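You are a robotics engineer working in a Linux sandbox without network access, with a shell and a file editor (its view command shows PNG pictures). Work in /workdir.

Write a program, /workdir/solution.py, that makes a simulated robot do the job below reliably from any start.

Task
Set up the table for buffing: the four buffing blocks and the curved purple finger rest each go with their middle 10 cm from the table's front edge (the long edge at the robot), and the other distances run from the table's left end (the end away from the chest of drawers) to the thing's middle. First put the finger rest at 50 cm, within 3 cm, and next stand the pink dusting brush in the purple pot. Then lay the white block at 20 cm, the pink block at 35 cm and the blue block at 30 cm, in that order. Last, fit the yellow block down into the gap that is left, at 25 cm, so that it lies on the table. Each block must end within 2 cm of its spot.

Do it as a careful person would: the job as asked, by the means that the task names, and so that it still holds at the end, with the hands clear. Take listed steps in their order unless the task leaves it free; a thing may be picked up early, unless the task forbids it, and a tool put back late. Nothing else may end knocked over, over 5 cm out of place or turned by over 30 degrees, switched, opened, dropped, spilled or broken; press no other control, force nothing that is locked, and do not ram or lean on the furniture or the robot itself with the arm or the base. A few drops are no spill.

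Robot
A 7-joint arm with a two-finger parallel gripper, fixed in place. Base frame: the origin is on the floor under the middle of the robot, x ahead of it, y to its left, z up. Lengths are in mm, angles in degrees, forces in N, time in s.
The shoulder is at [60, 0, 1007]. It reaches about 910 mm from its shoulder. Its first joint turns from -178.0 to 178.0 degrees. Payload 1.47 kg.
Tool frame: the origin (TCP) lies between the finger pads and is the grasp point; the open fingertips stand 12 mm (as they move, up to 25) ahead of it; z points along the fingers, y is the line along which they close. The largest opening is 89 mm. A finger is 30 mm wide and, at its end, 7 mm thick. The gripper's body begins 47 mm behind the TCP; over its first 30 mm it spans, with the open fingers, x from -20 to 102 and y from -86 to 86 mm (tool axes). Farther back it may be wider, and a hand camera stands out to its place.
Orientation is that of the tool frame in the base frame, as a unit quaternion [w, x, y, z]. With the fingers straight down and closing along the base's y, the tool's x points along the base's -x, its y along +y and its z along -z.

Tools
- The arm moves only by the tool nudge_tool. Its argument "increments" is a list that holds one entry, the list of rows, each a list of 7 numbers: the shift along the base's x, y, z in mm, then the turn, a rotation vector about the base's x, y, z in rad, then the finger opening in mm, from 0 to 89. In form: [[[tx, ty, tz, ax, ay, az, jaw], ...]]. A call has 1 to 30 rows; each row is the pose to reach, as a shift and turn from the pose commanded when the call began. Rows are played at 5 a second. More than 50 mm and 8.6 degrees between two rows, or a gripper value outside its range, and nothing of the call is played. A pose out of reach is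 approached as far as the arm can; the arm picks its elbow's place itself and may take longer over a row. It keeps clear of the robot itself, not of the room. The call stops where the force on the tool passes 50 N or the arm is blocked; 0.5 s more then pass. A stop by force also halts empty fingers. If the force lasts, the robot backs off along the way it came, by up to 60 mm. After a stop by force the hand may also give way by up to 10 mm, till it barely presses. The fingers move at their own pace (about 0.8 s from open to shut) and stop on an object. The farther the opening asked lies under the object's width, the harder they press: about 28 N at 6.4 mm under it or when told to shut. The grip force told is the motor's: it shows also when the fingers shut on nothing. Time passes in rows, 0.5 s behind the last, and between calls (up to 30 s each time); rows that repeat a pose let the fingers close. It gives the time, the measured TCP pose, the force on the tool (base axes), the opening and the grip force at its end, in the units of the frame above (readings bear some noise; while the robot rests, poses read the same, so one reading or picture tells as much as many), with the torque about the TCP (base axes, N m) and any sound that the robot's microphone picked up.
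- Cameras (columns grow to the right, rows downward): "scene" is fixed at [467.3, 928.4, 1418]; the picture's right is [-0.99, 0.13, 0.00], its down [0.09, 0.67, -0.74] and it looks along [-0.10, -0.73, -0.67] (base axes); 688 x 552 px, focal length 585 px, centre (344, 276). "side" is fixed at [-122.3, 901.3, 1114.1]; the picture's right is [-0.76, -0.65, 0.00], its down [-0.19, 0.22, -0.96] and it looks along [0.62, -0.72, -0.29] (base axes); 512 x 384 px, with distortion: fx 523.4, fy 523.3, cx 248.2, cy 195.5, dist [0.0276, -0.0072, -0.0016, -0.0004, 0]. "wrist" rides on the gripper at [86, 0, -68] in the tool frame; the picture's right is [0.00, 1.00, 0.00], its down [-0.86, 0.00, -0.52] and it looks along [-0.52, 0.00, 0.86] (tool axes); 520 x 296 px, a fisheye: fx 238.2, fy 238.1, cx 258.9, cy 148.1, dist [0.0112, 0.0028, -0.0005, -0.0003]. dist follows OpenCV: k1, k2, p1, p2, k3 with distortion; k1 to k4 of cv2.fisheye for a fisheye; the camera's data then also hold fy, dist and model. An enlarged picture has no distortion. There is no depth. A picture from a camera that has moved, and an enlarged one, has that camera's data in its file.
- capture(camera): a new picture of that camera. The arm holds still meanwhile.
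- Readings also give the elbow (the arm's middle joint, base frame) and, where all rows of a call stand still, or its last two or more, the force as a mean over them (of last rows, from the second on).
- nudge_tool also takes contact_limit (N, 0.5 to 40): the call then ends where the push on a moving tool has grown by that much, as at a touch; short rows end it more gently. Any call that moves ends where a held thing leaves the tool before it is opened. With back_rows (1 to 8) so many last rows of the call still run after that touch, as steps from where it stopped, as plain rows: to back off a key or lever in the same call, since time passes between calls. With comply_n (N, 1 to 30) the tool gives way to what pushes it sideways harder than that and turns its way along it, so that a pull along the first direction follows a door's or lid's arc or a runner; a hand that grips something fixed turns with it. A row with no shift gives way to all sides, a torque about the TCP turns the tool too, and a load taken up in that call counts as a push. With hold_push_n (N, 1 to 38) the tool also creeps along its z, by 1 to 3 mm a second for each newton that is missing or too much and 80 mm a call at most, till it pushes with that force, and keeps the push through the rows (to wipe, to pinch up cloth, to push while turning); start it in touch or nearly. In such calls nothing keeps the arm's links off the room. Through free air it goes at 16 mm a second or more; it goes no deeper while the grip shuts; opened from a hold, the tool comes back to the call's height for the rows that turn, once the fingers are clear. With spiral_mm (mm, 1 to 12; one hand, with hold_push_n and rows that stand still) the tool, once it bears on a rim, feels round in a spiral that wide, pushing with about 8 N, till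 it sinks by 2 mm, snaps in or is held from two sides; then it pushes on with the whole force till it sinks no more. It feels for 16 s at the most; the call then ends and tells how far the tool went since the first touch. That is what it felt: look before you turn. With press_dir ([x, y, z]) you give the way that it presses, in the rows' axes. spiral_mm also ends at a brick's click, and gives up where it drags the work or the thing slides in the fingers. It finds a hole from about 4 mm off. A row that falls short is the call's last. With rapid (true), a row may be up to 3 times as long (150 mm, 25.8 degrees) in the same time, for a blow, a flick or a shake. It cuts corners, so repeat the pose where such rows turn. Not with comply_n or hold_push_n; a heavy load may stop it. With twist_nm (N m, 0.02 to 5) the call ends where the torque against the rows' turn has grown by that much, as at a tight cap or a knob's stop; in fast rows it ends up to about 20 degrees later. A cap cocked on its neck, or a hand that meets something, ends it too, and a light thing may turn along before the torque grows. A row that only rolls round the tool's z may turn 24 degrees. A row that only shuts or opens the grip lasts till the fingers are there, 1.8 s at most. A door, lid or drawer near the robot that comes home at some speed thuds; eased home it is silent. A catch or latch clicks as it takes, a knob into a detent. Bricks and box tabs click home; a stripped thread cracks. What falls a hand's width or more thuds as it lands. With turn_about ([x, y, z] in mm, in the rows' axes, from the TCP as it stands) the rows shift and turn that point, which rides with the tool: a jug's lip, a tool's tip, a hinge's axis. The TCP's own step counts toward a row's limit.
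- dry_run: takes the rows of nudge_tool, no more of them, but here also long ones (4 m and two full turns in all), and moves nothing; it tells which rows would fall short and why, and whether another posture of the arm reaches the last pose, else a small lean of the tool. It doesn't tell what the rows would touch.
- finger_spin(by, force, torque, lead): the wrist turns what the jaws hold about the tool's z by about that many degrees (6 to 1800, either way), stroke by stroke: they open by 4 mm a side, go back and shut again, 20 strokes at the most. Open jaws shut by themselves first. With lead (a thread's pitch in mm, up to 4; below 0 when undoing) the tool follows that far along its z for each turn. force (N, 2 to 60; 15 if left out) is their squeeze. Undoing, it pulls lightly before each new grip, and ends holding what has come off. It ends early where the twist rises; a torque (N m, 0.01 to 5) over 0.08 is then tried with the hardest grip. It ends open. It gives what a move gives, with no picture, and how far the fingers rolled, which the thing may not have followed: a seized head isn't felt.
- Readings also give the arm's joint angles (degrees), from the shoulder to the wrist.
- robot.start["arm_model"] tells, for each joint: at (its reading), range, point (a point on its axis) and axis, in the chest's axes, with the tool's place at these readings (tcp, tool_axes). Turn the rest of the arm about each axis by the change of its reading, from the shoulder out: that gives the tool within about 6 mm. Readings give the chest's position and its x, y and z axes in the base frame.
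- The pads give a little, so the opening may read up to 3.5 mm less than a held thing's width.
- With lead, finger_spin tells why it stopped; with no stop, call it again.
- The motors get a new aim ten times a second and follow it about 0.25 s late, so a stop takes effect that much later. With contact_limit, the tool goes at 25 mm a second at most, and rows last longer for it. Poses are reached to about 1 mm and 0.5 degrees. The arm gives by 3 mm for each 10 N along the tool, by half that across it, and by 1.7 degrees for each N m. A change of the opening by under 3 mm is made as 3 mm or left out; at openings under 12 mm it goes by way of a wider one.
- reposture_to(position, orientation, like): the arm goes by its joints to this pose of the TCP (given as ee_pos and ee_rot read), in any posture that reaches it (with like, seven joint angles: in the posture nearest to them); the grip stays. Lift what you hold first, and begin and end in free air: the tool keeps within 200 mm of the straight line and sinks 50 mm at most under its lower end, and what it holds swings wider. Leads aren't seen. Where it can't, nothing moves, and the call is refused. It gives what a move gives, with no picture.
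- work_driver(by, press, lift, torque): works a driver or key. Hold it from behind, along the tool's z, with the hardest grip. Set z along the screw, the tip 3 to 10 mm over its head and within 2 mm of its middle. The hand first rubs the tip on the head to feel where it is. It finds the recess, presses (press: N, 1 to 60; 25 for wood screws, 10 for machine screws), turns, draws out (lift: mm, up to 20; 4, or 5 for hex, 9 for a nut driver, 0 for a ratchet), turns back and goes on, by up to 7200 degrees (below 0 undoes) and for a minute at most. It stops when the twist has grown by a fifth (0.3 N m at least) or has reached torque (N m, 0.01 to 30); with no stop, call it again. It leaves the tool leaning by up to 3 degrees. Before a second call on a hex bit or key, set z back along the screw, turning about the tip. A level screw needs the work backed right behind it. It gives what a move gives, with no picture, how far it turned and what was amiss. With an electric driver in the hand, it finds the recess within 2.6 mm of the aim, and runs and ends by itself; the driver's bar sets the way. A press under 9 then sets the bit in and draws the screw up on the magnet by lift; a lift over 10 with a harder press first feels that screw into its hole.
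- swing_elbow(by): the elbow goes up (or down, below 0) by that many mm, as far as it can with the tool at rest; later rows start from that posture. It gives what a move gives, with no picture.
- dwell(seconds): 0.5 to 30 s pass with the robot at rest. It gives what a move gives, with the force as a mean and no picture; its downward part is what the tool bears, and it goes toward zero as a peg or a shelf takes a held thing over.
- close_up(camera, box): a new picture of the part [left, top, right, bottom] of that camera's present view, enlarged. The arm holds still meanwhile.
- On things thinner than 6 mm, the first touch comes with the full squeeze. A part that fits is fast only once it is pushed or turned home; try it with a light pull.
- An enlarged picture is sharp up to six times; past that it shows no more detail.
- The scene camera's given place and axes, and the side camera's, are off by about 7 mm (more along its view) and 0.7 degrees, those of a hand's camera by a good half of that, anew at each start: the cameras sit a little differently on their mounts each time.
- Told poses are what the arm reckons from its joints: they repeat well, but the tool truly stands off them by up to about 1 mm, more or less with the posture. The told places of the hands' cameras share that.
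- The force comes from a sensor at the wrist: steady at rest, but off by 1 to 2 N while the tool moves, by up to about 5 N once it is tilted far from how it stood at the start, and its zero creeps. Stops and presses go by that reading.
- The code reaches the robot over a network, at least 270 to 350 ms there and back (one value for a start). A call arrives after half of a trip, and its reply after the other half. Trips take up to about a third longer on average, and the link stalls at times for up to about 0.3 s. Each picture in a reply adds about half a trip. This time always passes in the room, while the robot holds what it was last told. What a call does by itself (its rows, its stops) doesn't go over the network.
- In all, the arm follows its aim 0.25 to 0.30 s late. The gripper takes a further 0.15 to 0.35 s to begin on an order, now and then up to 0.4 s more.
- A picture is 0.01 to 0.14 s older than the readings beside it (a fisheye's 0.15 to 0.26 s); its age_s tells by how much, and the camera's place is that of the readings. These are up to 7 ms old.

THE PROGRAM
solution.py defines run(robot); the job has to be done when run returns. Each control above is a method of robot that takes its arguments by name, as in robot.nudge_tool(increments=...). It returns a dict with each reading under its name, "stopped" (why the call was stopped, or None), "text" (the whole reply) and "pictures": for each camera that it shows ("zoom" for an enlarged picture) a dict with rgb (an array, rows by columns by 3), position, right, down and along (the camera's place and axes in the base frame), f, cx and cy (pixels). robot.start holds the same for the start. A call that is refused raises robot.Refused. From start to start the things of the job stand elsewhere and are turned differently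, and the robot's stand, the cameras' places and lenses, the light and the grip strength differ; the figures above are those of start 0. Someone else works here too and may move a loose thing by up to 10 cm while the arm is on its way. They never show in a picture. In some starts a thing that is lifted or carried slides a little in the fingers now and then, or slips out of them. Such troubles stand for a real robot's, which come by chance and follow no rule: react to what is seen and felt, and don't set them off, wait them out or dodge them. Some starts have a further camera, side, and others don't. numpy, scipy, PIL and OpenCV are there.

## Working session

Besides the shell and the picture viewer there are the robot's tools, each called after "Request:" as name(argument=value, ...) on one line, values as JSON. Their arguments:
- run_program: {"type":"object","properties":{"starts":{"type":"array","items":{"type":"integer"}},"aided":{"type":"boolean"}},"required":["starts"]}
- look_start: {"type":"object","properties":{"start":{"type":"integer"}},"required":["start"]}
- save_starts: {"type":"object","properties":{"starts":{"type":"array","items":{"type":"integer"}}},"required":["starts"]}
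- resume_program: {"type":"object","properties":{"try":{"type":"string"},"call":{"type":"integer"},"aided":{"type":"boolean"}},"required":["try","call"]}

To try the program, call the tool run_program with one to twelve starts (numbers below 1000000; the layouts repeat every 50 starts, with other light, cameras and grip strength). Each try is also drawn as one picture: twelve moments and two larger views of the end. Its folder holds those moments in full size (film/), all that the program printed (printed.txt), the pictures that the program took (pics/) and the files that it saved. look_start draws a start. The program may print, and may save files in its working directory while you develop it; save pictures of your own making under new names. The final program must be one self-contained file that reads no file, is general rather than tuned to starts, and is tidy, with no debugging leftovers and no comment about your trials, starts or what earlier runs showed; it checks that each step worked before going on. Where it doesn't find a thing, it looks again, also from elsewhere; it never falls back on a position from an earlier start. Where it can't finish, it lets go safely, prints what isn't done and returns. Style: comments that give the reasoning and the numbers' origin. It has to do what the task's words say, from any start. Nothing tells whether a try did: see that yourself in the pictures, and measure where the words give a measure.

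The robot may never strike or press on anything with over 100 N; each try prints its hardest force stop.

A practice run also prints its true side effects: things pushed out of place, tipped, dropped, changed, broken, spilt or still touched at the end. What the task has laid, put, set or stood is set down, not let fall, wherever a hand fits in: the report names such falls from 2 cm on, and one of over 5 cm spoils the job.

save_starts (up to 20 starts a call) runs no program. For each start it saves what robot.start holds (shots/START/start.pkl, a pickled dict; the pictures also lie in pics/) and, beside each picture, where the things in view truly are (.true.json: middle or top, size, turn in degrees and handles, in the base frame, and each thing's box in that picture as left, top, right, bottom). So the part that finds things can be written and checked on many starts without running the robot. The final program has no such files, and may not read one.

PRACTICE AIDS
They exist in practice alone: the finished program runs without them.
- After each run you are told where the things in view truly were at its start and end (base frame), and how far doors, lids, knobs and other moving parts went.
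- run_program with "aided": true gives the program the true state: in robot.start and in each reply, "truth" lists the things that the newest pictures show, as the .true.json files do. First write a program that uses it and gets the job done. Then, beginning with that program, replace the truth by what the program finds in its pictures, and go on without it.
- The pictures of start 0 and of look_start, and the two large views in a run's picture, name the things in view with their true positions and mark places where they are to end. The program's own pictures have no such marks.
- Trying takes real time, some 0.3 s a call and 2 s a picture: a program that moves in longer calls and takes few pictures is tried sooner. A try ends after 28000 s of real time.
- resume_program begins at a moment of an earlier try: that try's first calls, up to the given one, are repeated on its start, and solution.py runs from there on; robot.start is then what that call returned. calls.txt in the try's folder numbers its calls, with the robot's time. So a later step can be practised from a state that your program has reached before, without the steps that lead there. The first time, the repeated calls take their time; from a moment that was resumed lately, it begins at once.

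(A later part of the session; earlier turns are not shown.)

Request:
run_program(starts=[101,102,103,104,105,106,107,108,109,110,111,177], aided=true)

```text
start 101: the program ran to its end; ended at 265 s after 123 calls; force stops 0; side effects: none; picture: runs/011_start101/film.png
truly, at the start (base frame, mm): glitter finger rest middle [593.0, 137.0, 771.0], turned 149.0 degrees; table front strip top [375.0, 50.0, 760.0], turned -90.0 degrees; dusting brush middle [712.0, 452.0, 770.0], turned 83.0 degrees; brush pot middle [629.0, 375.0, 800.0], turned -161.0 degrees; buffing block middle [442.0, 646.0, 772.0], turned 0.0 degrees; buffing block middle [470.0, 189.0, 772.0], turned 0.0 degrees; buffing block middle [487.0, 299.0, 772.0], turned 0.0 degrees; buffing block middle [471.0, 512.0, 772.0], turned 0.0 degrees; lilac powder lid middle [625.0, 275.0, 788.0], turned -75.0 degrees; lilac powder jar middle [625.0, 275.0, 775.0], turned -75.0 degrees
truly, at the end (base frame, mm): glitter finger rest middle [343.0, 298.0, 771.0], turned 149.0 degrees; table front strip top [375.0, 50.0, 760.0], turned -90.0 degrees; dusting brush middle [628.0, 391.0, 823.0], turned 90.0 degrees; brush pot middle [629.0, 375.0, 800.0], turned -161.0 degrees; buffing block middle [442.0, 646.0, 772.0], turned 0.0 degrees; buffing block middle [470.0, 189.0, 772.0], turned 0.0 degrees; buffing block middle [487.0, 299.0, 772.0], turned 0.0 degrees; buffing block middle [471.0, 512.0, 772.0], turned 0.0 degrees; sanding bit middle [615.0, 491.0, 783.0], turned to 0.0 degrees (shut 0.0, open 360.0); lilac powder lid middle [625.0, 275.0, 788.0], turned -75.0 degrees; lilac powder jar middle [625.0, 275.0, 775.0], turned -75.0 degrees; white powder lid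 middle [715.0, 285.0, 788.0], turned -65.0 degrees; drill switch middle [615.0, 582.0, 794.0], slid to -0.0 (shut 0.0, open 8.0); cordless nail drill middle [615.0, 570.0, 783.0], turned -90.0 degrees; white powder jar middle [715.0, 285.0, 775.0], turned -65.0 degrees; drill cradle middle [615.0, 570.0, 771.0], turned -90.0 degrees
truly, parts that move: left table drawer slides from 0 (shut) to 300 (open) mm: 0 at the start, 0 to 0 on the way, 0 at the end; sanding bit turns from 0 (shut) to 360 (open) degrees: 0 at the start, 0 to 0 on the way, 0 at the end; drill switch slides from 0 (shut) to 8 (open) mm: -0 at the start, -0 to -0 on the way, -0 at the end; dust collector switch turns from -12 (shut) to 12 (open) degrees: -12 at the start, -12 to -12 on the way, -12 at the end
brush: the pot could not be looked into
brush: the pot could not be looked into
brush: the pot could not be looked into
brush: the pot could not be looked into
brush: the pot could not be looked into
brush: the pot could not be looked into
brush: the pot could not be looked into
Not done: brush, white block, pink block, blue block, yellow block
clock 264.3 cpu 49

start 102: the program ran to its end; ended at 243 s after 118 calls; force stops 0; side effects: none; picture: runs/011_start102/film.png
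truly, at the start (base frame, mm): glitter finger rest middle [525.0, 69.0, 771.0], turned -178.0 degrees; table front strip top [325.0, 50.0, 760.0], turned -90.0 degrees; dusting brush middle [662.0, 452.0, 770.0], turned 83.0 degrees; brush pot middle [550.0, 380.0, 800.0], turned -90.0 degrees; buffing block middle [412.0, 700.0, 772.0], turned 0.0 degrees; buffing block middle [422.0, 219.0, 772.0], turned 0.0 degrees; buffing block middle [445.0, 424.0, 772.0], turned 0.0 degrees; buffing block middle [405.0, 490.0, 772.0], turned 0.0 degrees
truly, at the end (base frame, mm): glitter finger rest middle [291.0, 299.0, 771.0], turned 180.0 degrees; table front strip top [325.0, 50.0, 760.0], turned -90.0 degrees; dusting brush middle [647.0, 458.0, 770.0], turned 82.0 degrees; brush pot middle [550.0, 380.0, 800.0], turned -90.0 degrees; buffing block middle [412.0, 700.0, 772.0], turned 0.0 degrees; buffing block middle [422.0, 219.0, 772.0], turned 0.0 degrees; buffing block middle [445.0, 424.0, 772.0], turned 0.0 degrees; buffing block middle [405.0, 490.0, 772.0], turned 0.0 degrees; dip base brush cap middle [660.0, 132.0, 809.0], turned -49.0 degrees; lilac powder lid middle [575.0, 275.0, 788.0], turned -75.0 degrees; dip base bottle middle [654.0, 132.0, 795.0], turned -49.0 degrees; activator brush cap middle [683.0, 90.0, 809.0], turned -96.0 degrees; lilac powder jar middle [575.0, 275.0, 775.0], turned -75.0 degrees; top coat brush cap middle [659.0, 50.0, 809.0], turned -60.0 degrees; activator bottle middle [677.0, 90.0, 795.0], turned -96.0 degrees; white powder lid middle [665.0, 285.0, 788.0], turned -65.0 degrees
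truly, parts that move: sanding bit turns from 0 (shut) to 360 (open) degrees: 0 at the start, 0 to 0 on the way, 0 at the end; drill switch slides from 0 (shut) to 8 (open) mm: -0 at the start, -0 to -0 on the way, -0 at the end; dust collector switch turns from -12 (shut) to 12 (open) degrees: -12 at the start, -12 to -12 on the way, -12 at the end; collector fan turns from 0 (shut) to 360 (open) degrees: -0 at the start, -0 to -0 on the way, -0 at the end
brush: stopped in row 5: the held thing left the tool; the commanded pose is now the measured one
brush: the pot could not be looked into
brush: the pot could not be looked into
brush: the pot could not be looked into
brush: the pot could not be looked into
brush: the pot could not be looked into
brush: the pot could not be looked into
Not done: brush, white block, pink block, blue block, yellow block
clock 242.8 cpu 45

start 103: the program ran to its end; ended at 310 s after 150 calls; force stops 0; side effects: none; picture: runs/011_start103/film.png
truly, at the start (base frame, mm): glitter finger rest middle [516.0, 17.0, 771.0], turned 72.0 degrees; table front strip top [325.0, 50.0, 760.0], turned -90.0 degrees; dusting brush middle [662.0, 452.0, 770.0], turned 83.0 degrees; brush pot middle [528.0, 364.0, 800.0], turned -3.0 degrees; buffing block middle [437.0, 644.0, 772.0], turned 0.0 degrees; buffing block middle [415.0, 205.0, 772.0], turned 0.0 degrees; buffing block middle [433.0, 390.0, 772.0], turned 0.0 degrees; buffing block middle [405.0, 490.0, 772.0], turned 0.0 degrees
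truly, at the end (base frame, mm): glitter finger rest middle [293.0, 295.0, 771.0], turned 68.0 degrees; table front strip top [325.0, 50.0, 760.0], turned -90.0 degrees; dusting brush middle [526.0, 380.0, 823.0], turned 83.0 degrees; brush pot middle [528.0, 364.0, 800.0], turned -3.0 degrees; buffing block middle [437.0, 644.0, 772.0], turned 0.0 degrees; buffing block middle [415.0, 205.0, 772.0], turned 0.0 degrees; buffing block middle [433.0, 390.0, 772.0], turned 0.0 degrees; buffing block middle [405.0, 490.0, 772.0], turned 0.0 degrees; dip base brush cap middle [660.0, 132.0, 809.0], turned -49.0 degrees; lilac powder lid middle [575.0, 275.0, 788.0], turned -75.0 degrees; dip base bottle middle [654.0, 132.0, 795.0], turned -49.0 degrees; activator brush cap middle [683.0, 90.0, 809.0], turned -96.0 degrees; lilac powder jar middle [575.0, 275.0, 775.0], turned -75.0 degrees; top coat brush cap middle [659.0, 50.0, 809.0], turned -60.0 degrees; activator bottle middle [677.0, 90.0, 795.0], turned -96.0 degrees; white powder lid middle [665.0, 285.0, 788.0], turned -65.0 degrees
truly, parts that move: left table drawer slides from 0 (shut) to 300 (open) mm: 0 at the start, 0 to 0 on the way, 0 at the end; sanding bit turns from 0 (shut) to 360 (open) degrees: 0 at the start, 0 to 0 on the way, 0 at the end; drill switch slides from 0 (shut) to 8 (open) mm: -0 at the start, -0 to -0 on the way, -0 at the end; dust collector switch turns from -12 (shut) to 12 (open) degrees: -12 at the start, -12 to -12 on the way, -12 at the end
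brush: the pot could not be looked into
brush: the pot could not be looked into
brush: the pot could not be looked into
brush: the pot could not be looked into
brush: the pot could not be looked into
brush: the pot could not be looked into
brush: the pot could not be looked into
Not done: brush, white block, pink block, blue block, yellow block
clock 308.9 cpu 50

start 104: the program ran to its end; ended at 325 s after 156 calls; force stops 0; side effects: none; picture: runs/011_start104/film.png
truly, at the start (base frame, mm): glitter finger rest middle [573.0, -55.0, 771.0], turned -146.0 degrees; table front strip top [375.0, 50.0, 760.0], turned -90.0 degrees; dusting brush middle [712.0, 452.0, 770.0], turned 83.0 degrees; brush pot middle [585.0, 366.0, 800.0], turned -9.0 degrees; buffing block middle [498.0, 595.0, 772.0], turned 0.0 degrees; buffing block middle [484.0, 193.0, 772.0], turned 0.0 degrees; buffing block middle [461.0, 297.0, 772.0], turned 0.0 degrees; buffing block middle [455.0, 490.0, 772.0], turned 0.0 degrees
truly, at the end (base frame, mm): glitter finger rest middle [355.0, 297.0, 771.0], turned -142.0 degrees; table front strip top [375.0, 50.0, 760.0], turned -90.0 degrees; dusting brush middle [580.0, 381.0, 823.0], turned 124.0 degrees; brush pot middle [585.0, 366.0, 800.0], turned -9.0 degrees; buffing block middle [498.0, 595.0, 772.0], turned 0.0 degrees; buffing block middle [484.0, 193.0, 772.0], turned 0.0 degrees; buffing block middle [461.0, 297.0, 772.0], turned 0.0 degrees; buffing block middle [455.0, 490.0, 772.0], turned 0.0 degrees; dip base brush cap middle [710.0, 132.0, 809.0], turned -49.0 degrees; lilac powder lid middle [625.0, 275.0, 788.0], turned -75.0 degrees; dip base bottle middle [704.0, 132.0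, 795.0], turned -49.0 degrees; lilac powder jar middle [625.0, 275.0, 775.0], turned -75.0 degrees; activator brush cap middle [733.0, 90.0, 809.0], turned -96.0 degrees; top coat brush cap middle [709.0, 50.0, 809.0], turned -60.0 degrees; activator bottle middle [727.0, 90.0, 795.0], turned -96.0 degrees; white powder lid middle [715.0, 285.0, 788.0], turned -65.0 degrees
truly, parts that move: left table drawer slides from 0 (shut) to 300 (open) mm: 0 at the start, 0 to 0 on the way, 0 at the end; sanding bit turns from 0 (shut) to 360 (open) degrees: 0 at the start, 0 to 0 on the way, 0 at the end; drill switch slides from 0 (shut) to 8 (open) mm: -0 at the start, -0 to -0 on the way, -0 at the end; dust collector switch turns from -12 (shut) to 12 (open) degrees: -12 at the start, -12 to -12 on the way, -12 at the end
brush: the pot could not be looked into
brush: the pot could not be looked into
brush: the pot could not be looked into
brush: the pot could not be looked into
brush: the pot could not be looked into
brush: the pot could not be looked into
brush: the pot could not be looked into
Not done: brush, white block, pink block, blue block, yellow block
clock 324.0 cpu 58

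start 105: the program ran to its end; ended at 284 s after 129 calls; force stops 0; side effects: none; picture: runs/011_start105/film.png
truly, at the start (base frame, mm): glitter finger rest middle [574.0, -4.0, 771.0], turned -2.0 degrees; table front strip top [375.0, 100.0, 760.0], turned -90.0 degrees; dusting brush middle [712.0, 502.0, 770.0], turned 83.0 degrees; brush pot middle [600.0, 430.0, 800.0], turned -90.0 degrees; buffing block middle [449.0, 613.0, 772.0], turned 0.0 degrees; buffing block middle [464.0, 264.0, 772.0], turned 0.0 degrees; buffing block middle [447.0, 400.0, 772.0], turned 0.0 degrees; buffing block middle [455.0, 540.0, 772.0], turned 0.0 degrees; emery board middle [380.0, -50.0, 762.0], turned -90.0 degrees; gold-stand nail tip middle [536.0, -116.0, 796.0], turned -28.0 degrees
truly, at the end (base frame, mm): glitter finger rest middle [341.0, 347.0, 771.0], turned -3.0 degrees; table front strip top [375.0, 100.0, 760.0], turned -90.0 degrees; dusting brush middle [599.0, 447.0, 823.0], turned 91.0 degrees; brush pot middle [600.0, 430.0, 800.0], turned -90.0 degrees; buffing block middle [449.0, 613.0, 772.0], turned 0.0 degrees; buffing block middle [464.0, 264.0, 772.0], turned 0.0 degrees; buffing block middle [447.0, 400.0, 772.0], turned 0.0 degrees; buffing block middle [455.0, 540.0, 772.0], turned 0.0 degrees; sanding bit middle [615.0, 541.0, 783.0], turned to 0.0 degrees (shut 0.0, open 360.0); lilac powder lid middle [625.0, 325.0, 788.0], turned -75.0 degrees; lilac powder jar middle [625.0, 325.0, 775.0], turned -75.0 degrees; white powder lid middle [715.0, 335.0, 788.0], turned -65.0 degrees; drill switch middle [615.0, 632.0, 794.0], slid to -0.0 (shut 0.0, open 8.0); cordless nail drill middle [615.0,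 620.0, 783.0], turned -90.0 degrees; white powder jar middle [715.0, 335.0, 775.0], turned -65.0 degrees; drill cradle middle [615.0, 620.0, 771.0], turned -90.0 degrees
truly, parts that move: left table drawer slides from 0 (shut) to 300 (open) mm: 0 at the start, 0 to 0 on the way, 0 at the end; sanding bit turns from 0 (shut) to 360 (open) degrees: 0 at the start, 0 to 0 on the way, 0 at the end; drill switch slides from 0 (shut) to 8 (open) mm: -0 at the start, -0 to -0 on the way, -0 at the end; dust collector switch turns from -12 (shut) to 12 (open) degrees: -12 at the start, -12 to -12 on the way, -12 at the end
brush: the pot could not be looked into
brush: the pot could not be looked into
brush: the pot could not be looked into
brush: the pot could not be looked into
brush: the pot could not be looked into
brush: the pot could not be looked into
brush: the pot could not be looked into
Not done: brush, white block, pink block, blue block, yellow block
clock 283.6 cpu 50

start 106: the program ran to its end; ended at 292 s after 134 calls; force stops 0; side effects: none; picture: runs/011_start106/film.png
truly, at the start (base frame, mm): glitter finger rest middle [524.0, -80.0, 771.0], turned 49.0 degrees; table front strip top [325.0, 0.0, 760.0], turned -90.0 degrees; dusting brush middle [662.0, 402.0, 770.0], turned 83.0 degrees; brush pot middle [550.0, 330.0, 800.0], turned -90.0 degrees; buffing block middle [391.0, 551.0, 772.0], turned 0.0 degrees; buffing block middle [404.0, 159.0, 772.0], turned 0.0 degrees; buffing block middle [434.0, 240.0, 772.0], turned 0.0 degrees; buffing block middle [400.0, 469.0, 772.0], turned 0.0 degrees; lilac powder lid middle [575.0, 225.0, 788.0], turned -75.0 degrees; lilac powder jar middle [575.0, 225.0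, 775.0], turned -75.0 degrees; dip base brush cap middle [660.0, 82.0, 809.0], turned -49.0 degrees; dip base bottle middle [654.0, 82.0, 795.0], turned -49.0 degrees; top coat brush cap middle [659.0, 0.0, 809.0], turned -60.0 degrees; activator brush cap middle [683.0, 40.0, 809.0], turned -96.0 degrees; emery board middle [330.0, -150.0, 762.0], turned -90.0 degrees; top coat bottle middle [653.0, 0.0, 795.0], turned -60.0 degrees
truly, at the end (base frame, mm): glitter finger rest middle [296.0, 247.0, 771.0], turned 44.0 degrees; table front strip top [325.0, 0.0, 760.0], turned -90.0 degrees; dusting brush middle [551.0, 345.0, 822.0], turned 83.0 degrees; brush pot middle [550.0, 330.0, 800.0], turned -90.0 degrees; buffing block middle [391.0, 551.0, 772.0], turned 0.0 degrees; buffing block middle [404.0, 159.0, 772.0], turned 0.0 degrees; buffing block middle [434.0, 240.0, 772.0], turned 0.0 degrees; buffing block middle [400.0, 469.0, 772.0], turned 0.0 degrees; sanding bit middle [565.0, 441.0, 783.0], turned to 0.0 degrees (shut 0.0, open 360.0); lilac powder lid middle [575.0, 225.0, 788.0], turned -75.0 degrees; lilac powder jar middle [575.0, 225.0, 775.0], turned -75.0 degrees; white powder lid middle [665.0, 235.0, 788.0], turned -65.0 degrees; drill switch middle [565.0, 532.0, 794.0], slid to -0.0 (shut 0.0, open 8.0); cordless nail drill middle [565.0, 520.0, 783.0], turned -90.0 degrees; white powder jar middle [665.0, 235.0, 775.0], turned -65.0 degrees; drill cradle middle [565.0, 520.0, 771.0], turned -90.0 degrees
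truly, parts that move: sanding bit turns from 0 (shut) to 360 (open) degrees: 0 at the start, 0 to 0 on the way, 0 at the end; drill switch slides from 0 (shut) to 8 (open) mm: -0 at the start, -0 to -0 on the way, -0 at the end; dust collector switch turns from -12 (shut) to 12 (open) degrees: -12 at the start, -12 to -12 on the way, -12 at the end; collector fan turns from 0 (shut) to 360 (open) degrees: -0 at the start, -0 to -0 on the way, -0 at the end
finger rest: the finger rest is no longer where it was seen
brush: the pot could not be looked into
brush: the pot could not be looked into
brush: the pot could not be looked into
brush: the pot could not be looked into
brush: the pot could not be looked into
brush: the pot could not be looked into
brush: the pot could not be looked into
Not done: brush, white block, pink block, blue block, yellow block
clock 290.9 cpu 49

start 107: the program ran to its end; ended at 273 s after 123 calls; force stops 0; side effects: none; picture: runs/011_start107/film.png
truly, at the start (base frame, mm): glitter finger rest middle [522.0, 110.0, 771.0], turned -104.0 degrees; table front strip top [325.0, 100.0, 760.0], turned -90.0 degrees; dusting brush middle [662.0, 502.0, 770.0], turned 83.0 degrees; brush pot middle [564.0, 424.0, 800.0], turned -174.0 degrees; buffing block middle [412.0, 655.0, 772.0], turned 0.0 degrees; buffing block middle [430.0, 260.0, 772.0], turned 0.0 degrees; buffing block middle [394.0, 415.0, 772.0], turned 0.0 degrees; buffing block middle [425.0, 563.0, 772.0], turned 0.0 degrees
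truly, at the end (base frame, mm): glitter finger rest middle [290.0, 349.0, 771.0], turned -102.0 degrees; table front strip top [325.0, 100.0, 760.0], turned -90.0 degrees; dusting brush middle [558.0, 440.0, 823.0], turned 107.0 degrees; brush pot middle [563.0, 424.0, 800.0], turned -173.0 degrees; buffing block middle [412.0, 655.0, 772.0], turned 0.0 degrees; buffing block middle [430.0, 260.0, 772.0], turned 0.0 degrees; buffing block middle [394.0, 415.0, 772.0], turned 0.0 degrees; buffing block middle [425.0, 563.0, 772.0], turned 0.0 degrees; sanding bit middle [565.0, 541.0, 783.0], turned to 0.0 degrees (shut 0.0, open 360.0); lilac powder lid middle [575.0, 325.0, 788.0], turned -75.0 degrees; lilac powder jar middle [575.0, 325.0, 775.0], turned -75.0 degrees; white powder lid middle [665.0, 335.0, 788.0], turned -65.0 degrees; drill switch middle [565.0, 632.0, 794.0], slid to -0.0 (shut 0.0, open 8.0); cordless nail drill middle [565.0, 620.0, 783.0], turned -90.0 degrees; white powder jar middle [665.0, 335.0, 775.0], turned -65.0 degrees; drill cradle middle [565.0, 620.0, 771.0], turned -90.0 degrees
truly, parts that move: left table drawer slides from 0 (shut) to 300 (open) mm: 0 at the start, 0 to 0 on the way, 0 at the end; sanding bit turns from 0 (shut) to 360 (open) degrees: 0 at the start, 0 to 0 on the way, 0 at the end; drill switch slides from 0 (shut) to 8 (open) mm: -0 at the start, -0 to -0 on the way, -0 at the end; dust collector switch turns from -12 (shut) to 12 (open) degrees: -12 at the start, -12 to -12 on the way, -12 at the end
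brush: the pot could not be looked into
brush: the pot could not be looked into
brush: the pot could not be looked into
brush: the pot could not be looked into
brush: the pot could not be looked into
brush: the pot could not be looked into
brush: the pot could not be looked into
Not done: brush, white block, pink block, blue block, yellow block
clock 272.5 cpu 51

start 108: the program ran to its end; ended at 293 s after 127 calls; force stops 0; side effects: none; picture: runs/011_start108/film.png
truly, at the start (base frame, mm): glitter finger rest middle [577.0, 32.0, 771.0], turned 89.0 degrees; table front strip top [375.0, 50.0, 760.0], turned -90.0 degrees; dusting brush middle [712.0, 452.0, 770.0], turned 83.0 degrees; brush pot middle [621.0, 365.0, 800.0], turned 7.0 degrees; buffing block middle [499.0, 602.0, 772.0], turned 0.0 degrees; buffing block middle [493.0, 182.0, 772.0], turned 0.0 degrees; buffing block middle [493.0, 405.0, 772.0], turned 0.0 degrees; buffing block middle [453.0, 473.0, 772.0], turned 0.0 degrees; emery board middle [380.0, -100.0, 762.0], turned -90.0 degrees; gold-stand nail tip middle [536.0, -166.0, 796.0], turned -28.0 degrees; gold tip stand middle [535.0, -165.0, 777.0], turned -28.0 degrees; silver-stand nail tip middle [529.0, -225.0, 796.0], turned -10.0 degrees; green-stand nail tip middle [611.0, -195.0, 796.0], turned -20.0 degrees; silver tip stand middle [528.0, -225.0, 777.0], turned -10.0 degrees; base coat gel brush cap middle [654.0, -2.0, 769.0], turned 15.0 degrees; matte top coat brush cap middle [708.0, -32.0, 808.0], turned -68.0 degrees
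truly, at the end (base frame, mm): glitter finger rest middle [344.0, 296.0, 771.0], turned 83.0 degrees; table front strip top [375.0, 50.0, 760.0], turned -90.0 degrees; dusting brush middle [623.0, 380.0, 822.0], turned 75.0 degrees; brush pot middle [621.0, 365.0, 800.0], turned 7.0 degrees; buffing block middle [499.0, 602.0, 772.0], turned 0.0 degrees; buffing block middle [493.0, 182.0, 772.0], turned 0.0 degrees; buffing block middle [493.0, 405.0, 772.0], turned 0.0 degrees; buffing block middle [453.0, 473.0, 772.0], turned 0.0 degrees; sanding bit middle [615.0, 491.0, 783.0], turned to 0.0 degrees (shut 0.0, open 360.0); lilac powder lid middle [625.0, 275.0, 788.0], turned -75.0 degrees; lilac powder jar middle [625.0, 275.0, 775.0], turned -75.0 degrees; white powder lid middle [715.0, 285.0, 788.0], turned -65.0 degrees; drill switch middle [615.0, 582.0, 794.0], slid to -0.0 (shut 0.0, open 8.0); cordless nail drill middle [615.0, 570.0, 783.0], turned -90.0 degrees; white powder jar middle [715.0, 285.0, 775.0], turned -65.0 degrees; drill cradle middle [615.0, 570.0, 771.0], turned -90.0 degrees
truly, parts that move: left table drawer slides from 0 (shut) to 300 (open) mm: 0 at the start, 0 to 0 on the way, 0 at the end; sanding bit turns from 0 (shut) to 360 (open) degrees: 0 at the start, 0 to 0 on the way, 0 at the end; drill switch slides from 0 (shut) to 8 (open) mm: -0 at the start, -0 to -0 on the way, -0 at the end; dust collector switch turns from -12 (shut) to 12 (open) degrees: -12 at the start, -12 to -12 on the way, -12 at the end
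brush: the pot could not be looked into
brush: the pot could not be looked into
brush: the pot could not be looked into
brush: the pot could not be looked into
brush: the pot could not be looked into
brush: the pot could not be looked into
brush: the pot could not be looked into
Not done: brush, white block, pink block, blue block, yellow block
clock 292.2 cpu 56

start 109: the program ran to its end; ended at 274 s after 123 calls; force stops 0; side effects: none; picture: runs/011_start109/film.png
truly, at the start (base frame, mm): glitter finger rest middle [537.0, 111.0, 771.0], turned 27.0 degrees; table front strip top [325.0, 0.0, 760.0], turned -90.0 degrees; dusting brush middle [662.0, 402.0, 770.0], turned 83.0 degrees; brush pot middle [591.0, 330.0, 800.0], turned -178.0 degrees; buffing block middle [392.0, 593.0, 772.0], turned 0.0 degrees; buffing block middle [411.0, 177.0, 772.0], turned 0.0 degrees; buffing block middle [414.0, 323.0, 772.0], turned 0.0 degrees; buffing block middle [405.0, 440.0, 772.0], turned 0.0 degrees; lilac powder lid middle [575.0, 225.0, 788.0], turned -75.0 degrees; dip base brush cap middle [660.0, 82.0, 809.0], turned -49.0 degrees; top coat brush cap middle [659.0, 0.0, 809.0], turned -60.0 degrees; lilac powder jar middle [575.0, 225.0, 775.0], turned -75.0 degrees; dip base bottle middle [654.0, 82.0, 795.0], turned -49.0 degrees
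truly, at the end (base frame, mm): glitter finger rest middle [292.0, 246.0, 771.0], turned 25.0 degrees; table front strip top [325.0, 0.0, 760.0], turned -90.0 degrees; dusting brush middle [594.0, 345.0, 823.0], turned 66.0 degrees; brush pot middle [591.0, 330.0, 800.0], turned -178.0 degrees; buffing block middle [392.0, 593.0, 772.0], turned 0.0 degrees; buffing block middle [411.0, 177.0, 772.0], turned 0.0 degrees; buffing block middle [414.0, 323.0, 772.0], turned 0.0 degrees; buffing block middle [405.0, 440.0, 772.0], turned 0.0 degrees; sanding bit middle [565.0, 441.0, 783.0], turned to 0.0 degrees (shut 0.0, open 360.0); lilac powder lid middle [575.0, 225.0, 788.0], turned -75.0 degrees; lilac powder jar middle [575.0, 225.0, 775.0], turned -75.0 degrees; white powder lid middle [665.0, 235.0, 788.0], turned -65.0 degrees; drill switch middle [565.0, 532.0, 794.0], slid to -0.0 (shut 0.0, open 8.0); cordless nail drill middle [565.0, 520.0, 783.0], turned -90.0 degrees; white powder jar middle [665.0, 235.0, 775.0], turned -65.0 degrees; drill cradle middle [565.0, 520.0, 771.0], turned -90.0 degrees
truly, parts that move: left table drawer slides from 0 (shut) to 300 (open) mm: 0 at the start, 0 to 0 on the way, 0 at the end; sanding bit turns from 0 (shut) to 360 (open) degrees: 0 at the start, 0 to 0 on the way, 0 at the end; drill switch slides from 0 (shut) to 8 (open) mm: -0 at the start, -0 to -0 on the way, -0 at the end; dust collector switch turns from -12 (shut) to 12 (open) degrees: -12 at the start, -12 to -12 on the way, -12 at the end; collector fan turns from 0 (shut) to 360 (open) degrees: -0 at the start, -0 to -0 on the way, -0 at the end
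brush: the pot could not be looked into
brush: the pot could not be looked into
brush: the pot could not be looked into
brush: the pot could not be looked into
brush: the pot could not be looked into
brush: the pot could not be looked into
brush: the pot could not be looked into
Not done: brush, white block, pink block, blue block, yellow block
clock 273.4 cpu 48

start 110: the program ran to its end; ended at 328 s after 155 calls; force stops 0; side effects: none; picture: runs/011_start110/film.png
truly, at the start (base frame, mm): glitter finger rest middle [519.0, -27.0, 771.0], turned -95.0 degrees; table front strip top [325.0, 0.0, 760.0], turned -90.0 degrees; dusting brush middle [662.0, 402.0, 770.0], turned 83.0 degrees; brush pot middle [534.0, 336.0, 800.0], turned -42.0 degrees; buffing block middle [434.0, 592.0, 772.0], turned 0.0 degrees; buffing block middle [436.0, 131.0, 772.0], turned 0.0 degrees; buffing block middle [421.0, 345.0, 772.0], turned 0.0 degrees; buffing block middle [405.0, 440.0, 772.0], turned 0.0 degrees; lilac powder lid middle [575.0, 225.0, 788.0], turned -75.0 degrees; dip base brush cap middle [660.0, 82.0, 809.0], turned -49.0 degrees; lilac powder jar middle [575.0, 225.0, 775.0], turned -75.0 degrees; emery board middle [330.0, -150.0, 762.0], turned -90.0 degrees; top coat brush cap middle [659.0, 0.0, 809.0], turned -60.0 degrees; dip base bottle middle [654.0, 82.0, 795.0], turned -49.0 degrees; activator brush cap middle [683.0, 40.0, 809.0], turned -96.0 degrees; top coat bottle middle [653.0, 0.0, 795.0], turned -60.0 degrees
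truly, at the end (base frame, mm): glitter finger rest middle [292.0, 247.0, 771.0], turned -86.0 degrees; table front strip top [325.0, 0.0, 760.0], turned -90.0 degrees; dusting brush middle [534.0, 352.0, 823.0], turned 78.0 degrees; brush pot middle [534.0, 336.0, 800.0], turned -42.0 degrees; buffing block middle [434.0, 592.0, 772.0], turned 0.0 degrees; buffing block middle [436.0, 131.0, 772.0], turned 0.0 degrees; buffing block middle [421.0, 345.0, 772.0], turned 0.0 degrees; buffing block middle [405.0, 440.0, 772.0], turned 0.0 degrees; dip base brush cap middle [660.0, 82.0, 809.0], turned -49.0 degrees; lilac powder lid middle [575.0, 225.0, 788.0], turned -75.0 degrees; dip base bottle middle [654.0, 82.0, 795.0], turned -49.0 degrees; activator brush cap middle [683.0, 40.0, 809.0], turned -96.0 degrees; lilac powder jar middle [575.0, 225.0, 775.0], turned -75.0 degrees; top coat brush cap middle [659.0, 0.0, 809.0], turned -60.0 degrees; activator bottle middle [677.0, 40.0, 795.0], turned -96.0 degrees; white powder lid middle [665.0, 235.0, 788.0], turned -65.0 degrees
truly, parts that move: sanding bit turns from 0 (shut) to 360 (open) degrees: 0 at the start, 0 to 0 on the way, 0 at the end; drill switch slides from 0 (shut) to 8 (open) mm: -0 at the start, -0 to -0 on the way, -0 at the end; dust collector switch turns from -12 (shut) to 12 (open) degrees: -12 at the start, -12 to -12 on the way, -12 at the end; collector fan turns from 0 (shut) to 360 (open) degrees: -0 at the start, -0 to -0 on the way, -0 at the end
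finger rest: the finger rest is no longer where it was seen
brush: the pot could not be looked into
brush: the pot could not be looked into
brush: the pot could not be looked into
brush: the pot could not be looked into
brush: the pot could not be looked into
brush: the pot could not be looked into
brush: the pot could not be looked into
Not done: brush, white block, pink block, blue block, yellow block
clock 327.7 cpu 49

start 111: the program ran to its end; ended at 234 s after 100 calls; force stops 0; side effects: none; picture: runs/011_start111/film.png
truly, at the start (base frame, mm): glitter finger rest middle [569.0, 181.0, 771.0], turned -71.0 degrees; table front strip top [375.0, 100.0, 760.0], turned -90.0 degrees; dusting brush middle [712.0, 502.0, 770.0], turned 83.0 degrees; brush pot middle [636.0, 453.0, 800.0], turned -111.0 degrees; buffing block middle [452.0, 678.0, 772.0], turned 0.0 degrees; buffing block middle [462.0, 270.0, 772.0], turned 0.0 degrees; buffing block middle [499.0, 427.0, 772.0], turned 0.0 degrees; buffing block middle [456.0, 554.0, 772.0], turned 0.0 degrees
truly, at the end (base frame, mm): glitter finger rest middle [341.0, 348.0, 771.0], turned -67.0 degrees; table front strip top [375.0, 100.0, 760.0], turned -90.0 degrees; dusting brush middle [707.0, 503.0, 770.0], turned 90.0 degrees; brush pot middle [636.0, 453.0, 800.0], turned -111.0 degrees; buffing block middle [452.0, 678.0, 772.0], turned 0.0 degrees; buffing block middle [462.0, 270.0, 772.0], turned 0.0 degrees; buffing block middle [499.0, 427.0, 772.0], turned 0.0 degrees; buffing block middle [456.0, 554.0, 772.0], turned 0.0 degrees; sanding bit middle [615.0, 541.0, 783.0], turned to 0.0 degrees (shut 0.0, open 360.0); lilac powder lid middle [625.0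, 325.0, 788.0], turned -75.0 degrees; lilac powder jar middle [625.0, 325.0, 775.0], turned -75.0 degrees; white powder lid middle [715.0, 335.0, 788.0], turned -65.0 degrees; drill switch middle [615.0, 632.0, 794.0], slid to -0.0 (shut 0.0, open 8.0); cordless nail drill middle [615.0, 620.0, 783.0], turned -90.0 degrees; white powder jar middle [715.0, 335.0, 775.0], turned -65.0 degrees; drill cradle middle [615.0, 620.0, 771.0], turned -90.0 degrees
truly, parts that move: left table drawer slides from 0 (shut) to 300 (open) mm: 0 at the start, 0 to 0 on the way, 0 at the end; sanding bit turns from 0 (shut) to 360 (open) degrees: 0 at the start, 0 to 0 on the way, 0 at the end; drill switch slides from 0 (shut) to 8 (open) mm: -0 at the start, -0 to -0 on the way, -0 at the end; dust collector switch turns from -12 (shut) to 12 (open) degrees: -12 at the start, -12 to -12 on the way, -12 at the end
brush: the fingers met something on the way down to the brush
brush: no clear way was found
brush: the pot could not be looked into
brush: the pot could not be looked into
brush: the pot could not be looked into
brush: the pot could not be looked into
brush: the pot could not be looked into
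Not done: brush, white block, pink block, blue block, yellow block
clock 233.8 cpu 57

start 177: the program ran to its end; ended at 302 s after 133 calls; force stops 0; side effects: none; picture: runs/011_start177/film.png
truly, at the start (base frame, mm): glitter finger rest middle [196.0, -552.0, 771.0], turned -142.0 degrees; table front strip top [100.0, -325.0, 760.0], turned 180.0 degrees; dusting brush middle [502.0, -662.0, 770.0], turned -7.0 degrees; brush pot middle [444.0, -581.0, 800.0], turned 164.0 degrees; buffing block middle [772.0, -418.0, 772.0], turned -90.0 degrees; buffing block middle [260.0, -430.0, 772.0], turned -90.0 degrees; buffing block middle [481.0, -430.0, 772.0], turned -90.0 degrees; buffing block middle [548.0, -406.0, 772.0], turned -90.0 degrees
truly, at the end (base frame, mm): glitter finger rest middle [350.0, -290.0, 771.0], turned -131.0 degrees; table front strip top [100.0, -325.0, 760.0], turned 180.0 degrees; dusting brush middle [460.0, -586.0, 823.0], turned -47.0 degrees; brush pot middle [444.0, -581.0, 800.0], turned 164.0 degrees; buffing block middle [772.0, -418.0, 772.0], turned -90.0 degrees; buffing block middle [260.0, -430.0, 772.0], turned -90.0 degrees; buffing block middle [481.0, -430.0, 772.0], turned -90.0 degrees; buffing block middle [548.0, -406.0, 772.0], turned -90.0 degrees; sanding bit middle [541.0, -565.0, 783.0], turned to 0.0 degrees (shut 0.0, open 360.0); lilac powder lid middle [325.0, -575.0, 788.0], turned -165.0 degrees; lilac powder jar middle [325.0, -575.0, 775.0], turned -165.0 degrees; white powder lid middle [335.0, -665.0, 788.0], turned -155.0 degrees; drill switch middle [632.0, -565.0, 794.0], slid to -0.0 (shut 0.0, open 8.0); cordless nail drill middle [620.0, -565.0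, 783.0], turned 180.0 degrees; white powder jar middle [335.0, -665.0, 775.0], turned -155.0 degrees; drill cradle middle [620.0, -565.0, 771.0], turned 180.0 degrees
truly, parts that move: left table drawer slides from 0 (shut) to 300 (open) mm: 0 at the start, 0 to 0 on the way, 0 at the end; sanding bit turns from 0 (shut) to 360 (open) degrees: 0 at the start, 0 to 0 on the way, 0 at the end; drill switch slides from 0 (shut) to 8 (open) mm: -0 at the start, -0 to -0 on the way, -0 at the end; dust collector switch turns from -12 (shut) to 12 (open) degrees: -12 at the start, -12 to -12 on the way, -12 at the end
finger rest: stopped in row 11: the held thing left the tool; the commanded pose is now the measured one
brush: the pot could not be looked into
brush: the pot could not be looked into
brush: the pot could not be looked into
brush: the pot could not be looked into
brush: the pot could not be looked into
brush: the pot could not be looked into
brush: the pot could not be looked into
Not done: brush, white block, pink block, blue block, yellow block
clock 301.1 cpu 52
```

```bash
cd /workdir; grep -n -A14 "rows 29" runs/011_start101/log.txt | cut -c1-200 | head -24; echo; for s in 102 111 177; do echo == $s; grep -n -B7 -A6 -E "left the tool|RECOVERED" runs/011_start$s/log.txt | grep -v -E "^\S+ +(look|True|False)" | head -26 | cut -c1-230; done
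```

```text
97:63 nudge_tool {'contact_limit': 3.0} rows 29 158.8 [628.0, 365.9, 859.3] w 14.4 F [-0.6, 1.5, -0.5] j [11, 39, 17, 90, 35, 42, 89] elb 1204  HELD brush tool[-2. -1. 28.] h78 tilt 90
98-64 nudge_tool {} rows 3 160.8 [628.1, 365.8, 859.5] w 30.0 F [-0.7, 1.6, -0.3] j [11, 39, 17, 90, 35, 42, 89] elb 1204  
99-65 nudge_tool {} rows 8 163.3 [628.8, 335.9, 899.4] w 30.0 F [-0.4, 1.8, -0.3] j [8, 33, 17, 92, 35, 47, 89] elb 1224  
100-66 nudge_tool {} rows 4 164.9 [628.3, 335.7, 939.8] w 30.0 F [-0.7, 1.6, -0.7] j [9, 30, 16, 90, 34, 51, 92] elb 1235  
101-67 nudge_tool {} rows 6 166.9 [628.2, 335.9, 969.4] w 30.0 F [-0.7, 1.5, -0.6] j [9, 29, 16, 88, 33, 54, 95] elb 1240  
102-68 reposture_to {} rows  169.0 [629.2, 375.5, 969.5] w 30.0 F [-0.3, 0.9, -0.8] j [36, 30, 0, 81, -15, 53, 43] elb 1234  
103-    look ('pot',)
104-          False (0.9s)
105-70 reposture_to {} rows  172.3 [620.4, 370.0, 970.2] w 30.0 F [0.2, 0.1, -1.0] j [41, 43, -1, 56, -19, 80, 93] elb 1185  
106-    look ('pot',)
107-          False
108-          pink block uv[609 229] h-1 s0.62 err[ 2.2 -0. ] 0.1
109-          blue block uv[500 247] h-1 s0.75 err[ 1.5 -1. ] -0.1 (1.4s)
110-72 reposture_to {} rows  177.4 [628.1, 375.8, 970.0] w 30.0 F [-0.3, 1.2, -0.6] j [31, 28, 1, 85, 8, 48, -23] elb 1241  
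111-    look ('pot',)

== 102
56-          brush uv[339 472] h83 s0.42 err[1.  6.8] -0.2 (0.5s)
57-42 nudge_tool {} rows 3 104.3 [663.3, 454.6, 827.6] w 41.3 F [0.1, 0.3, -1.0] j [33, 57, 0, 59, 24, 50, 117] elb 1120  
58-43 nudge_tool {'contact_limit': 3.0} rows 11 107.3 [662.3, 454.5, 790.9] w 41.3 F [-0.1, 0.1, -1.1] j [32, 60, 1, 60, 25, 46, 115] elb 1107  
59-44 nudge_tool {} rows 3 109.4 [662.2, 454.7, 790.7] w 14.0 F [0.0, 0.4, -1.5] j [32, 60, 1, 60, 24, 46, 115] elb 1107  HELD brush tool[11. -0. 18.] h10 tilt 19
60-    pick brush cost 7.1 Grip(hold=Hold(along=0, turn=0, width=15, cost=0.0), pitch=-24, roll=0, skew=0) open 41 pose [662. 455. 791.  83. -24.   0.] width 14.0 (2.0s)
61-    route len 23 top 86 lift 56 (1.0s)
62:45 nudge_tool {} rows 26 112.2 [621.4, 465.1, 847.6] w 0.0 F [0.2, 0.0, -1.4] j [33, 50, 2, 68, 24, 50, 111] elb 1156 stopped in row 5: the held thing left the tool; the commanded pose is now the measured one HELD brush tool[ 3
63-46 nudge_tool {} rows 11 115.3 [606.4, 452.6, 970.4] w 0.0 F [-0.1, 0.1, -1.4] j [33, 39, 1, 67, 22, 62, 116] elb 1201  HELD pot tool[136.  57. 126.] h40 tilt 0
64:    recover RECOVERED (0.0s)
65-47 reposture_to {} rows  117.6 [550.3, 378.2, 970.0] w 0.0 F [0.1, 0.8, -0.1] j [40, 18, 2, 98, -18, 50, 52] elb 1269  HELD pot tool[-59.  -2. 159.] h40 tilt 0
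68-          brush uv[339 458] h81 s0.67 err[1.8 0.7] -0.6 (0.9s)
69-49 reposture_to {} rows  121.2 [550.9, 377.9, 970.3] w 0.0 F [-0.2, 0.7, 0.8] j [45, 31, 0, 76, -20, 76, 100] elb 1231  HELD pot tool[-60.  -1. 159.] h40 tilt 0
--
78-          blue block uv[375 254] h-0 s0.68 err[ 0.5 -1.2] 0.1
79-          yellow block uv[310 216] h0 s0.37 err[ 1.9 -2.3] 0.3
80-          brush uv[340 457] h81 s0.79 err[ 1.3 -0.1] -0.5 (1.5s)
81-53 reposture_to {} rows  130.5 [537.6, 397.5, 995.4] w 0.0 F [-0.1, 1.0, 0.3] j [46, 17, -2, 97, -19, 52, 54] elb 1272  HELD pot tool[-62.  18. 186.] h40 tilt 0
82-55 reposture_to {} rows  132.8 [343.7, 396.7, 1016.8] w 0.0 F [0.1, 0.6, -0.2] j [55, -6, 6, 119, -20, 58, 71] elb 1304  HELD block tool[ 10. -27. 265.] h12 tilt 0
83-57 reposture_to {} rows  135.9 [537.2, 178.4, 984.6] w 0.0 F [0.0, 0.8, 0.1] j [23, -6, 0, 128, -13, 38, 31] elb 1304  HELD block tool[-186.  -41.  154.] h12 tilt 0
84-    hunt pot [419. 359.] 1.01 (0.4s)
85:    recover RECOVERED (0.0s)
86-59 reposture_to {} rows  138.9 [550.6, 377.7, 970.8] w 0.0 F [0.2, 1.0, 0.1] j [40, 18, 1, 98, -18, 50, 51] elb 1270  HELD pot tool[-59.  -2. 160.] h40 tilt 0
89-          brush uv[339 457] h81 s0.70 err[1.7 0.7] -0.4 (1.2s)
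90-61 reposture_to {} rows  143.3 [550.6, 378.6, 970.3] w 0.0 F [-0.1, 0.5, 0.5] j [46, 31, -1, 76, -20, 76, 100] elb 1231  HELD pot tool[-60.  -0. 159.] h40 tilt 0
--
100-          blue block uv[374 254] h-1 s0.71 err[ 0.8 -0.7] -0.5
== 111
64-44 nudge_tool {} rows 12 113.3 [707.3, 502.1, 839.2] w 60.9 F [-0.1, 0.4, 0.9] j [37, 68, 2, 41, -3, 44, -26] elb 1067  
67-          brush uv[347 471] h83 s0.50 err[ 0.3 -1.7] 0.1 (0.6s)
68-46 nudge_tool {} rows 3 115.9 [706.6, 501.0, 830.6] w 60.9 F [-0.1, 0.2, 0.9] j [37, 68, 2, 42, -2, 42, -27] elb 1066  
69-47 nudge_tool {'contact_limit': 3.0} rows 11 119.0 [707.4, 501.6, 798.8] w 60.9 F [-0.1, 0.5, 1.4] j [37, 72, 2, 41, -3, 41, -27] elb 1047 stopped in row 11: TOUCH 
70-48 nudge_tool {} rows 15 122.8 [684.4, 483.1, 970.2] w 60.9 F [-0.3, 0.3, 0.7] j [36, 51, 3, 52, -3, 51, -27] elb 1153  
71:    recover RECOVERED (0.0s)
72-49 reposture_to {} rows  125.3 [635.5, 451.1, 970.0] w 60.9 F [0.2, -0.1, 0.8] j [42, 44, 0, 58, -15, 63, 46] elb 1181  
75-          brush uv[346 472] h82 s0.73 err[ 0.7 -1. ] -0.8
76-          blue block uv[421 259] h-0 s0.76 err[ 1.2 -1.6] 0.1
77-          pot uv[396 395] h-0 s1.20 err[-0.2 -2.1] 0.0 (1.1s)
--
88-55 nudge_tool {} rows 3 142.8 [708.5, 450.4, 825.2] w 30.9 F [-0.7, 0.1, 1.6] j [9, 75, 38, 47, 19, 49, -88] elb 1045  
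89-56 nudge_tool {'contact_limit': 3.0} rows 11 145.8 [707.9, 449.8, 789.2] w 30.9 F [-0.6, 0.2, 1.6] j [10, 79, 38, 45, 19, 48, -91] elb 1023  
90-57 nudge_tool {} rows 3 147.9 [707.9, 449.8, 789.3] w 15.1 F [-0.8, 0.2, 1.7] j [10, 79, 38, 45, 19, 48, -90] elb 1023  HELD brush tool[16.  3. 54.] h10 tilt 17
91-    pick brush cost 68.0 Grip(hold=Hold(along=-47, turn=180, width=15, cost=6.0), pitch=53, roll=0, skew=10) open 32 pose [708. 450. 788. 273.  53.   0.] width 15.1 (6.0s)
92-58 nudge_tool {'contact_limit': 3.0} rows 4 150.4 [707.9, 449.7, 789.3] w 15.1 F [-0.9, 0.3, 2.2] j [10, 79, 38, 45, 19, 48, -90] elb 1023 stopped in row 2: TOUCH HELD brush tool[16.  3. 54.] h10 tilt 17
93-59 nudge_tool {} rows 3 152.3 [707.9, 449.7, 789.3] w 26.9 F [-0.7, 0.2, 1.6] j [10, 79, 38, 45, 19, 48, -90] elb 1023  
94-60 nudge_tool {} rows 17 156.6 [650.2, 410.0, 969.5] w 26.9 F [-0.5, 0.0, 1.3] j [-6, 47, 45, 79, 26, 46, -86] elb 1181  
95:    recover RECOVERED (0.0s)
96-61 reposture_to {} rows  160.2 [636.2, 450.7, 970.1] w 26.9 F [0.0, 0.2, 0.7] j [42, 44, -1, 58, -14, 63, 46] elb 1180  
99-          brush uv[345 466] h91 s0.76 err[-0.1 -1. ] 0.8 (0.8s)
100-63 reposture_to {} rows  163.6 [581.1, 407.9, 969.7] w 26.9 F [0.1, 0.3, -0.1] j [46, 42, -2, 57, -19, 82, 98] elb 1188  
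--
109-          white block uv[170 213] h-0 s0.68 err[ 1.1 -2.5] -0.0
110-          yellow block uv[295 216] h-0 s0.58 err[ 1.1 -2.9] 0.0
111-          brush uv[345 466] h89 s0.78 err[ 0.5 -0.7] -0.4 (1.6s)
== 177
31-          finger rest uv[653 361] h3 s0.83 err[ 1.9 -0.9] -0.3 (0.1s)
32-28 nudge_tool {} rows 3 70.3 [203.4, -558.0, 829.7] w 59.5 F [0.1, 0.0, -0.6] j [-64, 35, -5, 93, -22, 62, 120] elb 1218  
33-29 nudge_tool {'contact_limit': 3.0} rows 11 73.4 [204.1, -558.8, 792.9] w 59.5 F [0.6, 0.2, -0.3] j [-65, 38, -4, 93, -24, 59, 123] elb 1204  
34-30 nudge_tool {} rows 3 75.7 [203.8, -559.1, 794.2] w 32.9 F [0.1, -0.2, 2.0] j [-64, 38, -4, 93, -24, 59, 123] elb 1204  HELD finger rest tool[-3.  8. 23.] h12 tilt 1
35-    pick finger rest cost 2.4 Grip(hold=Hold(along=6, turn=90, width=33, cost=0), pitch=24, roll=0, skew=0) open 59 pose [ 203. -559.  793.    4.   24.    0.] width 32.9 (0.4s)
36-    route len 26 top 65 lift 32 (0.8s)
37:31 nudge_tool {} rows 26 79.4 [160.7, -400.8, 807.0] w 19.6 F [0.3, 0.0, -0.5] j [-60, 10, -7, 136, -32, 45, 127] elb 1287 stopped in row 11: the held thing left the tool; the commanded pose is now the measured one HELD finger 
38-32 nudge_tool {'contact_limit': 3.0} rows 9 80.6 [160.6, -400.4, 807.0] w 19.6 F [0.2, 0.4, -0.3] j [-60, 10, -7, 136, -32, 45, 127] elb 1287 stopped in row 2: TOUCH HELD finger rest tool[-12.  11.  34.] h11 tilt 0
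39-33 nudge_tool {} rows 3 82.5 [160.6, -400.5, 807.0] w 31.5 F [0.1, 0.2, -0.6] j [-60, 10, -7, 136, -32, 45, 127] elb 1287  
40-34 nudge_tool {} rows 14 86.2 [160.1, -400.6, 970.3] w 31.5 F [0.3, -0.1, -0.4] j [-57, -7, -7, 125, -26, 70, 116] elb 1304  
41:    recover RECOVERED (0.0s)
42-35 reposture_to {} rows  91.1 [159.1, -400.7, 970.8] w 31.5 F [0.6, 0.1, -0.6] j [-70, -10, 0, 127, -13, 65, -76] elb 1305  
45-          finger rest uv[694 199] h10 s0.97 err[ 0.  -1.3] -0.3 (0.1s)
46-37 nudge_tool {} rows 12 95.5 [159.3, -396.8, 836.4] w 58.8 F [-0.1, 0.1, -0.2] j [-69, 2, -2, 138, -18, 43, -68] elb 1298  
--
131-          white block uv[ 80 230] h-1 s0.58 err[-1.8  0.2] -0.7
132-          blue block uv[369 240] h-1 s0.59 err[0.6 0. ] -0.5
133-          yellow block uv[303 217] h-1 s0.55 err[-1.2 -0.2] -0.8 (0.7s)
134-84 reposture_to {} rows  215.2 [450.9, -536.3, 994.9] w 30.1 F [-0.2, 0.3, -0.6] j [-50, 25, 1, 86, -18, 54, 48] elb 1251  
135-    hunt pot [407. 391.] 0.56 (0.1s)
136:    recover RECOVERED (0.0s)
137-86 reposture_to {} rows  217.9 [444.3, -580.1, 970.9] w 30.1 F [0.0, 0.2, -0.4] j [-54, 33, 0, 76, -15, 56, 43] elb 1223  
140-88 reposture_to {} rows  221.6 [432.5, -563.6, 970.5] w 30.1 F [0.5, 0.6, 0.0] j [-48, 45, -3, 53, -18, 82, 92] elb 1176  
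--
147-          white block uv[ 80 230] h-1 s0.57 err[-1.9  0. ] -0.3
148-          blue block uv[368 240] h-1 s0.63 err[ 0.7 -0.2] -0.5
```

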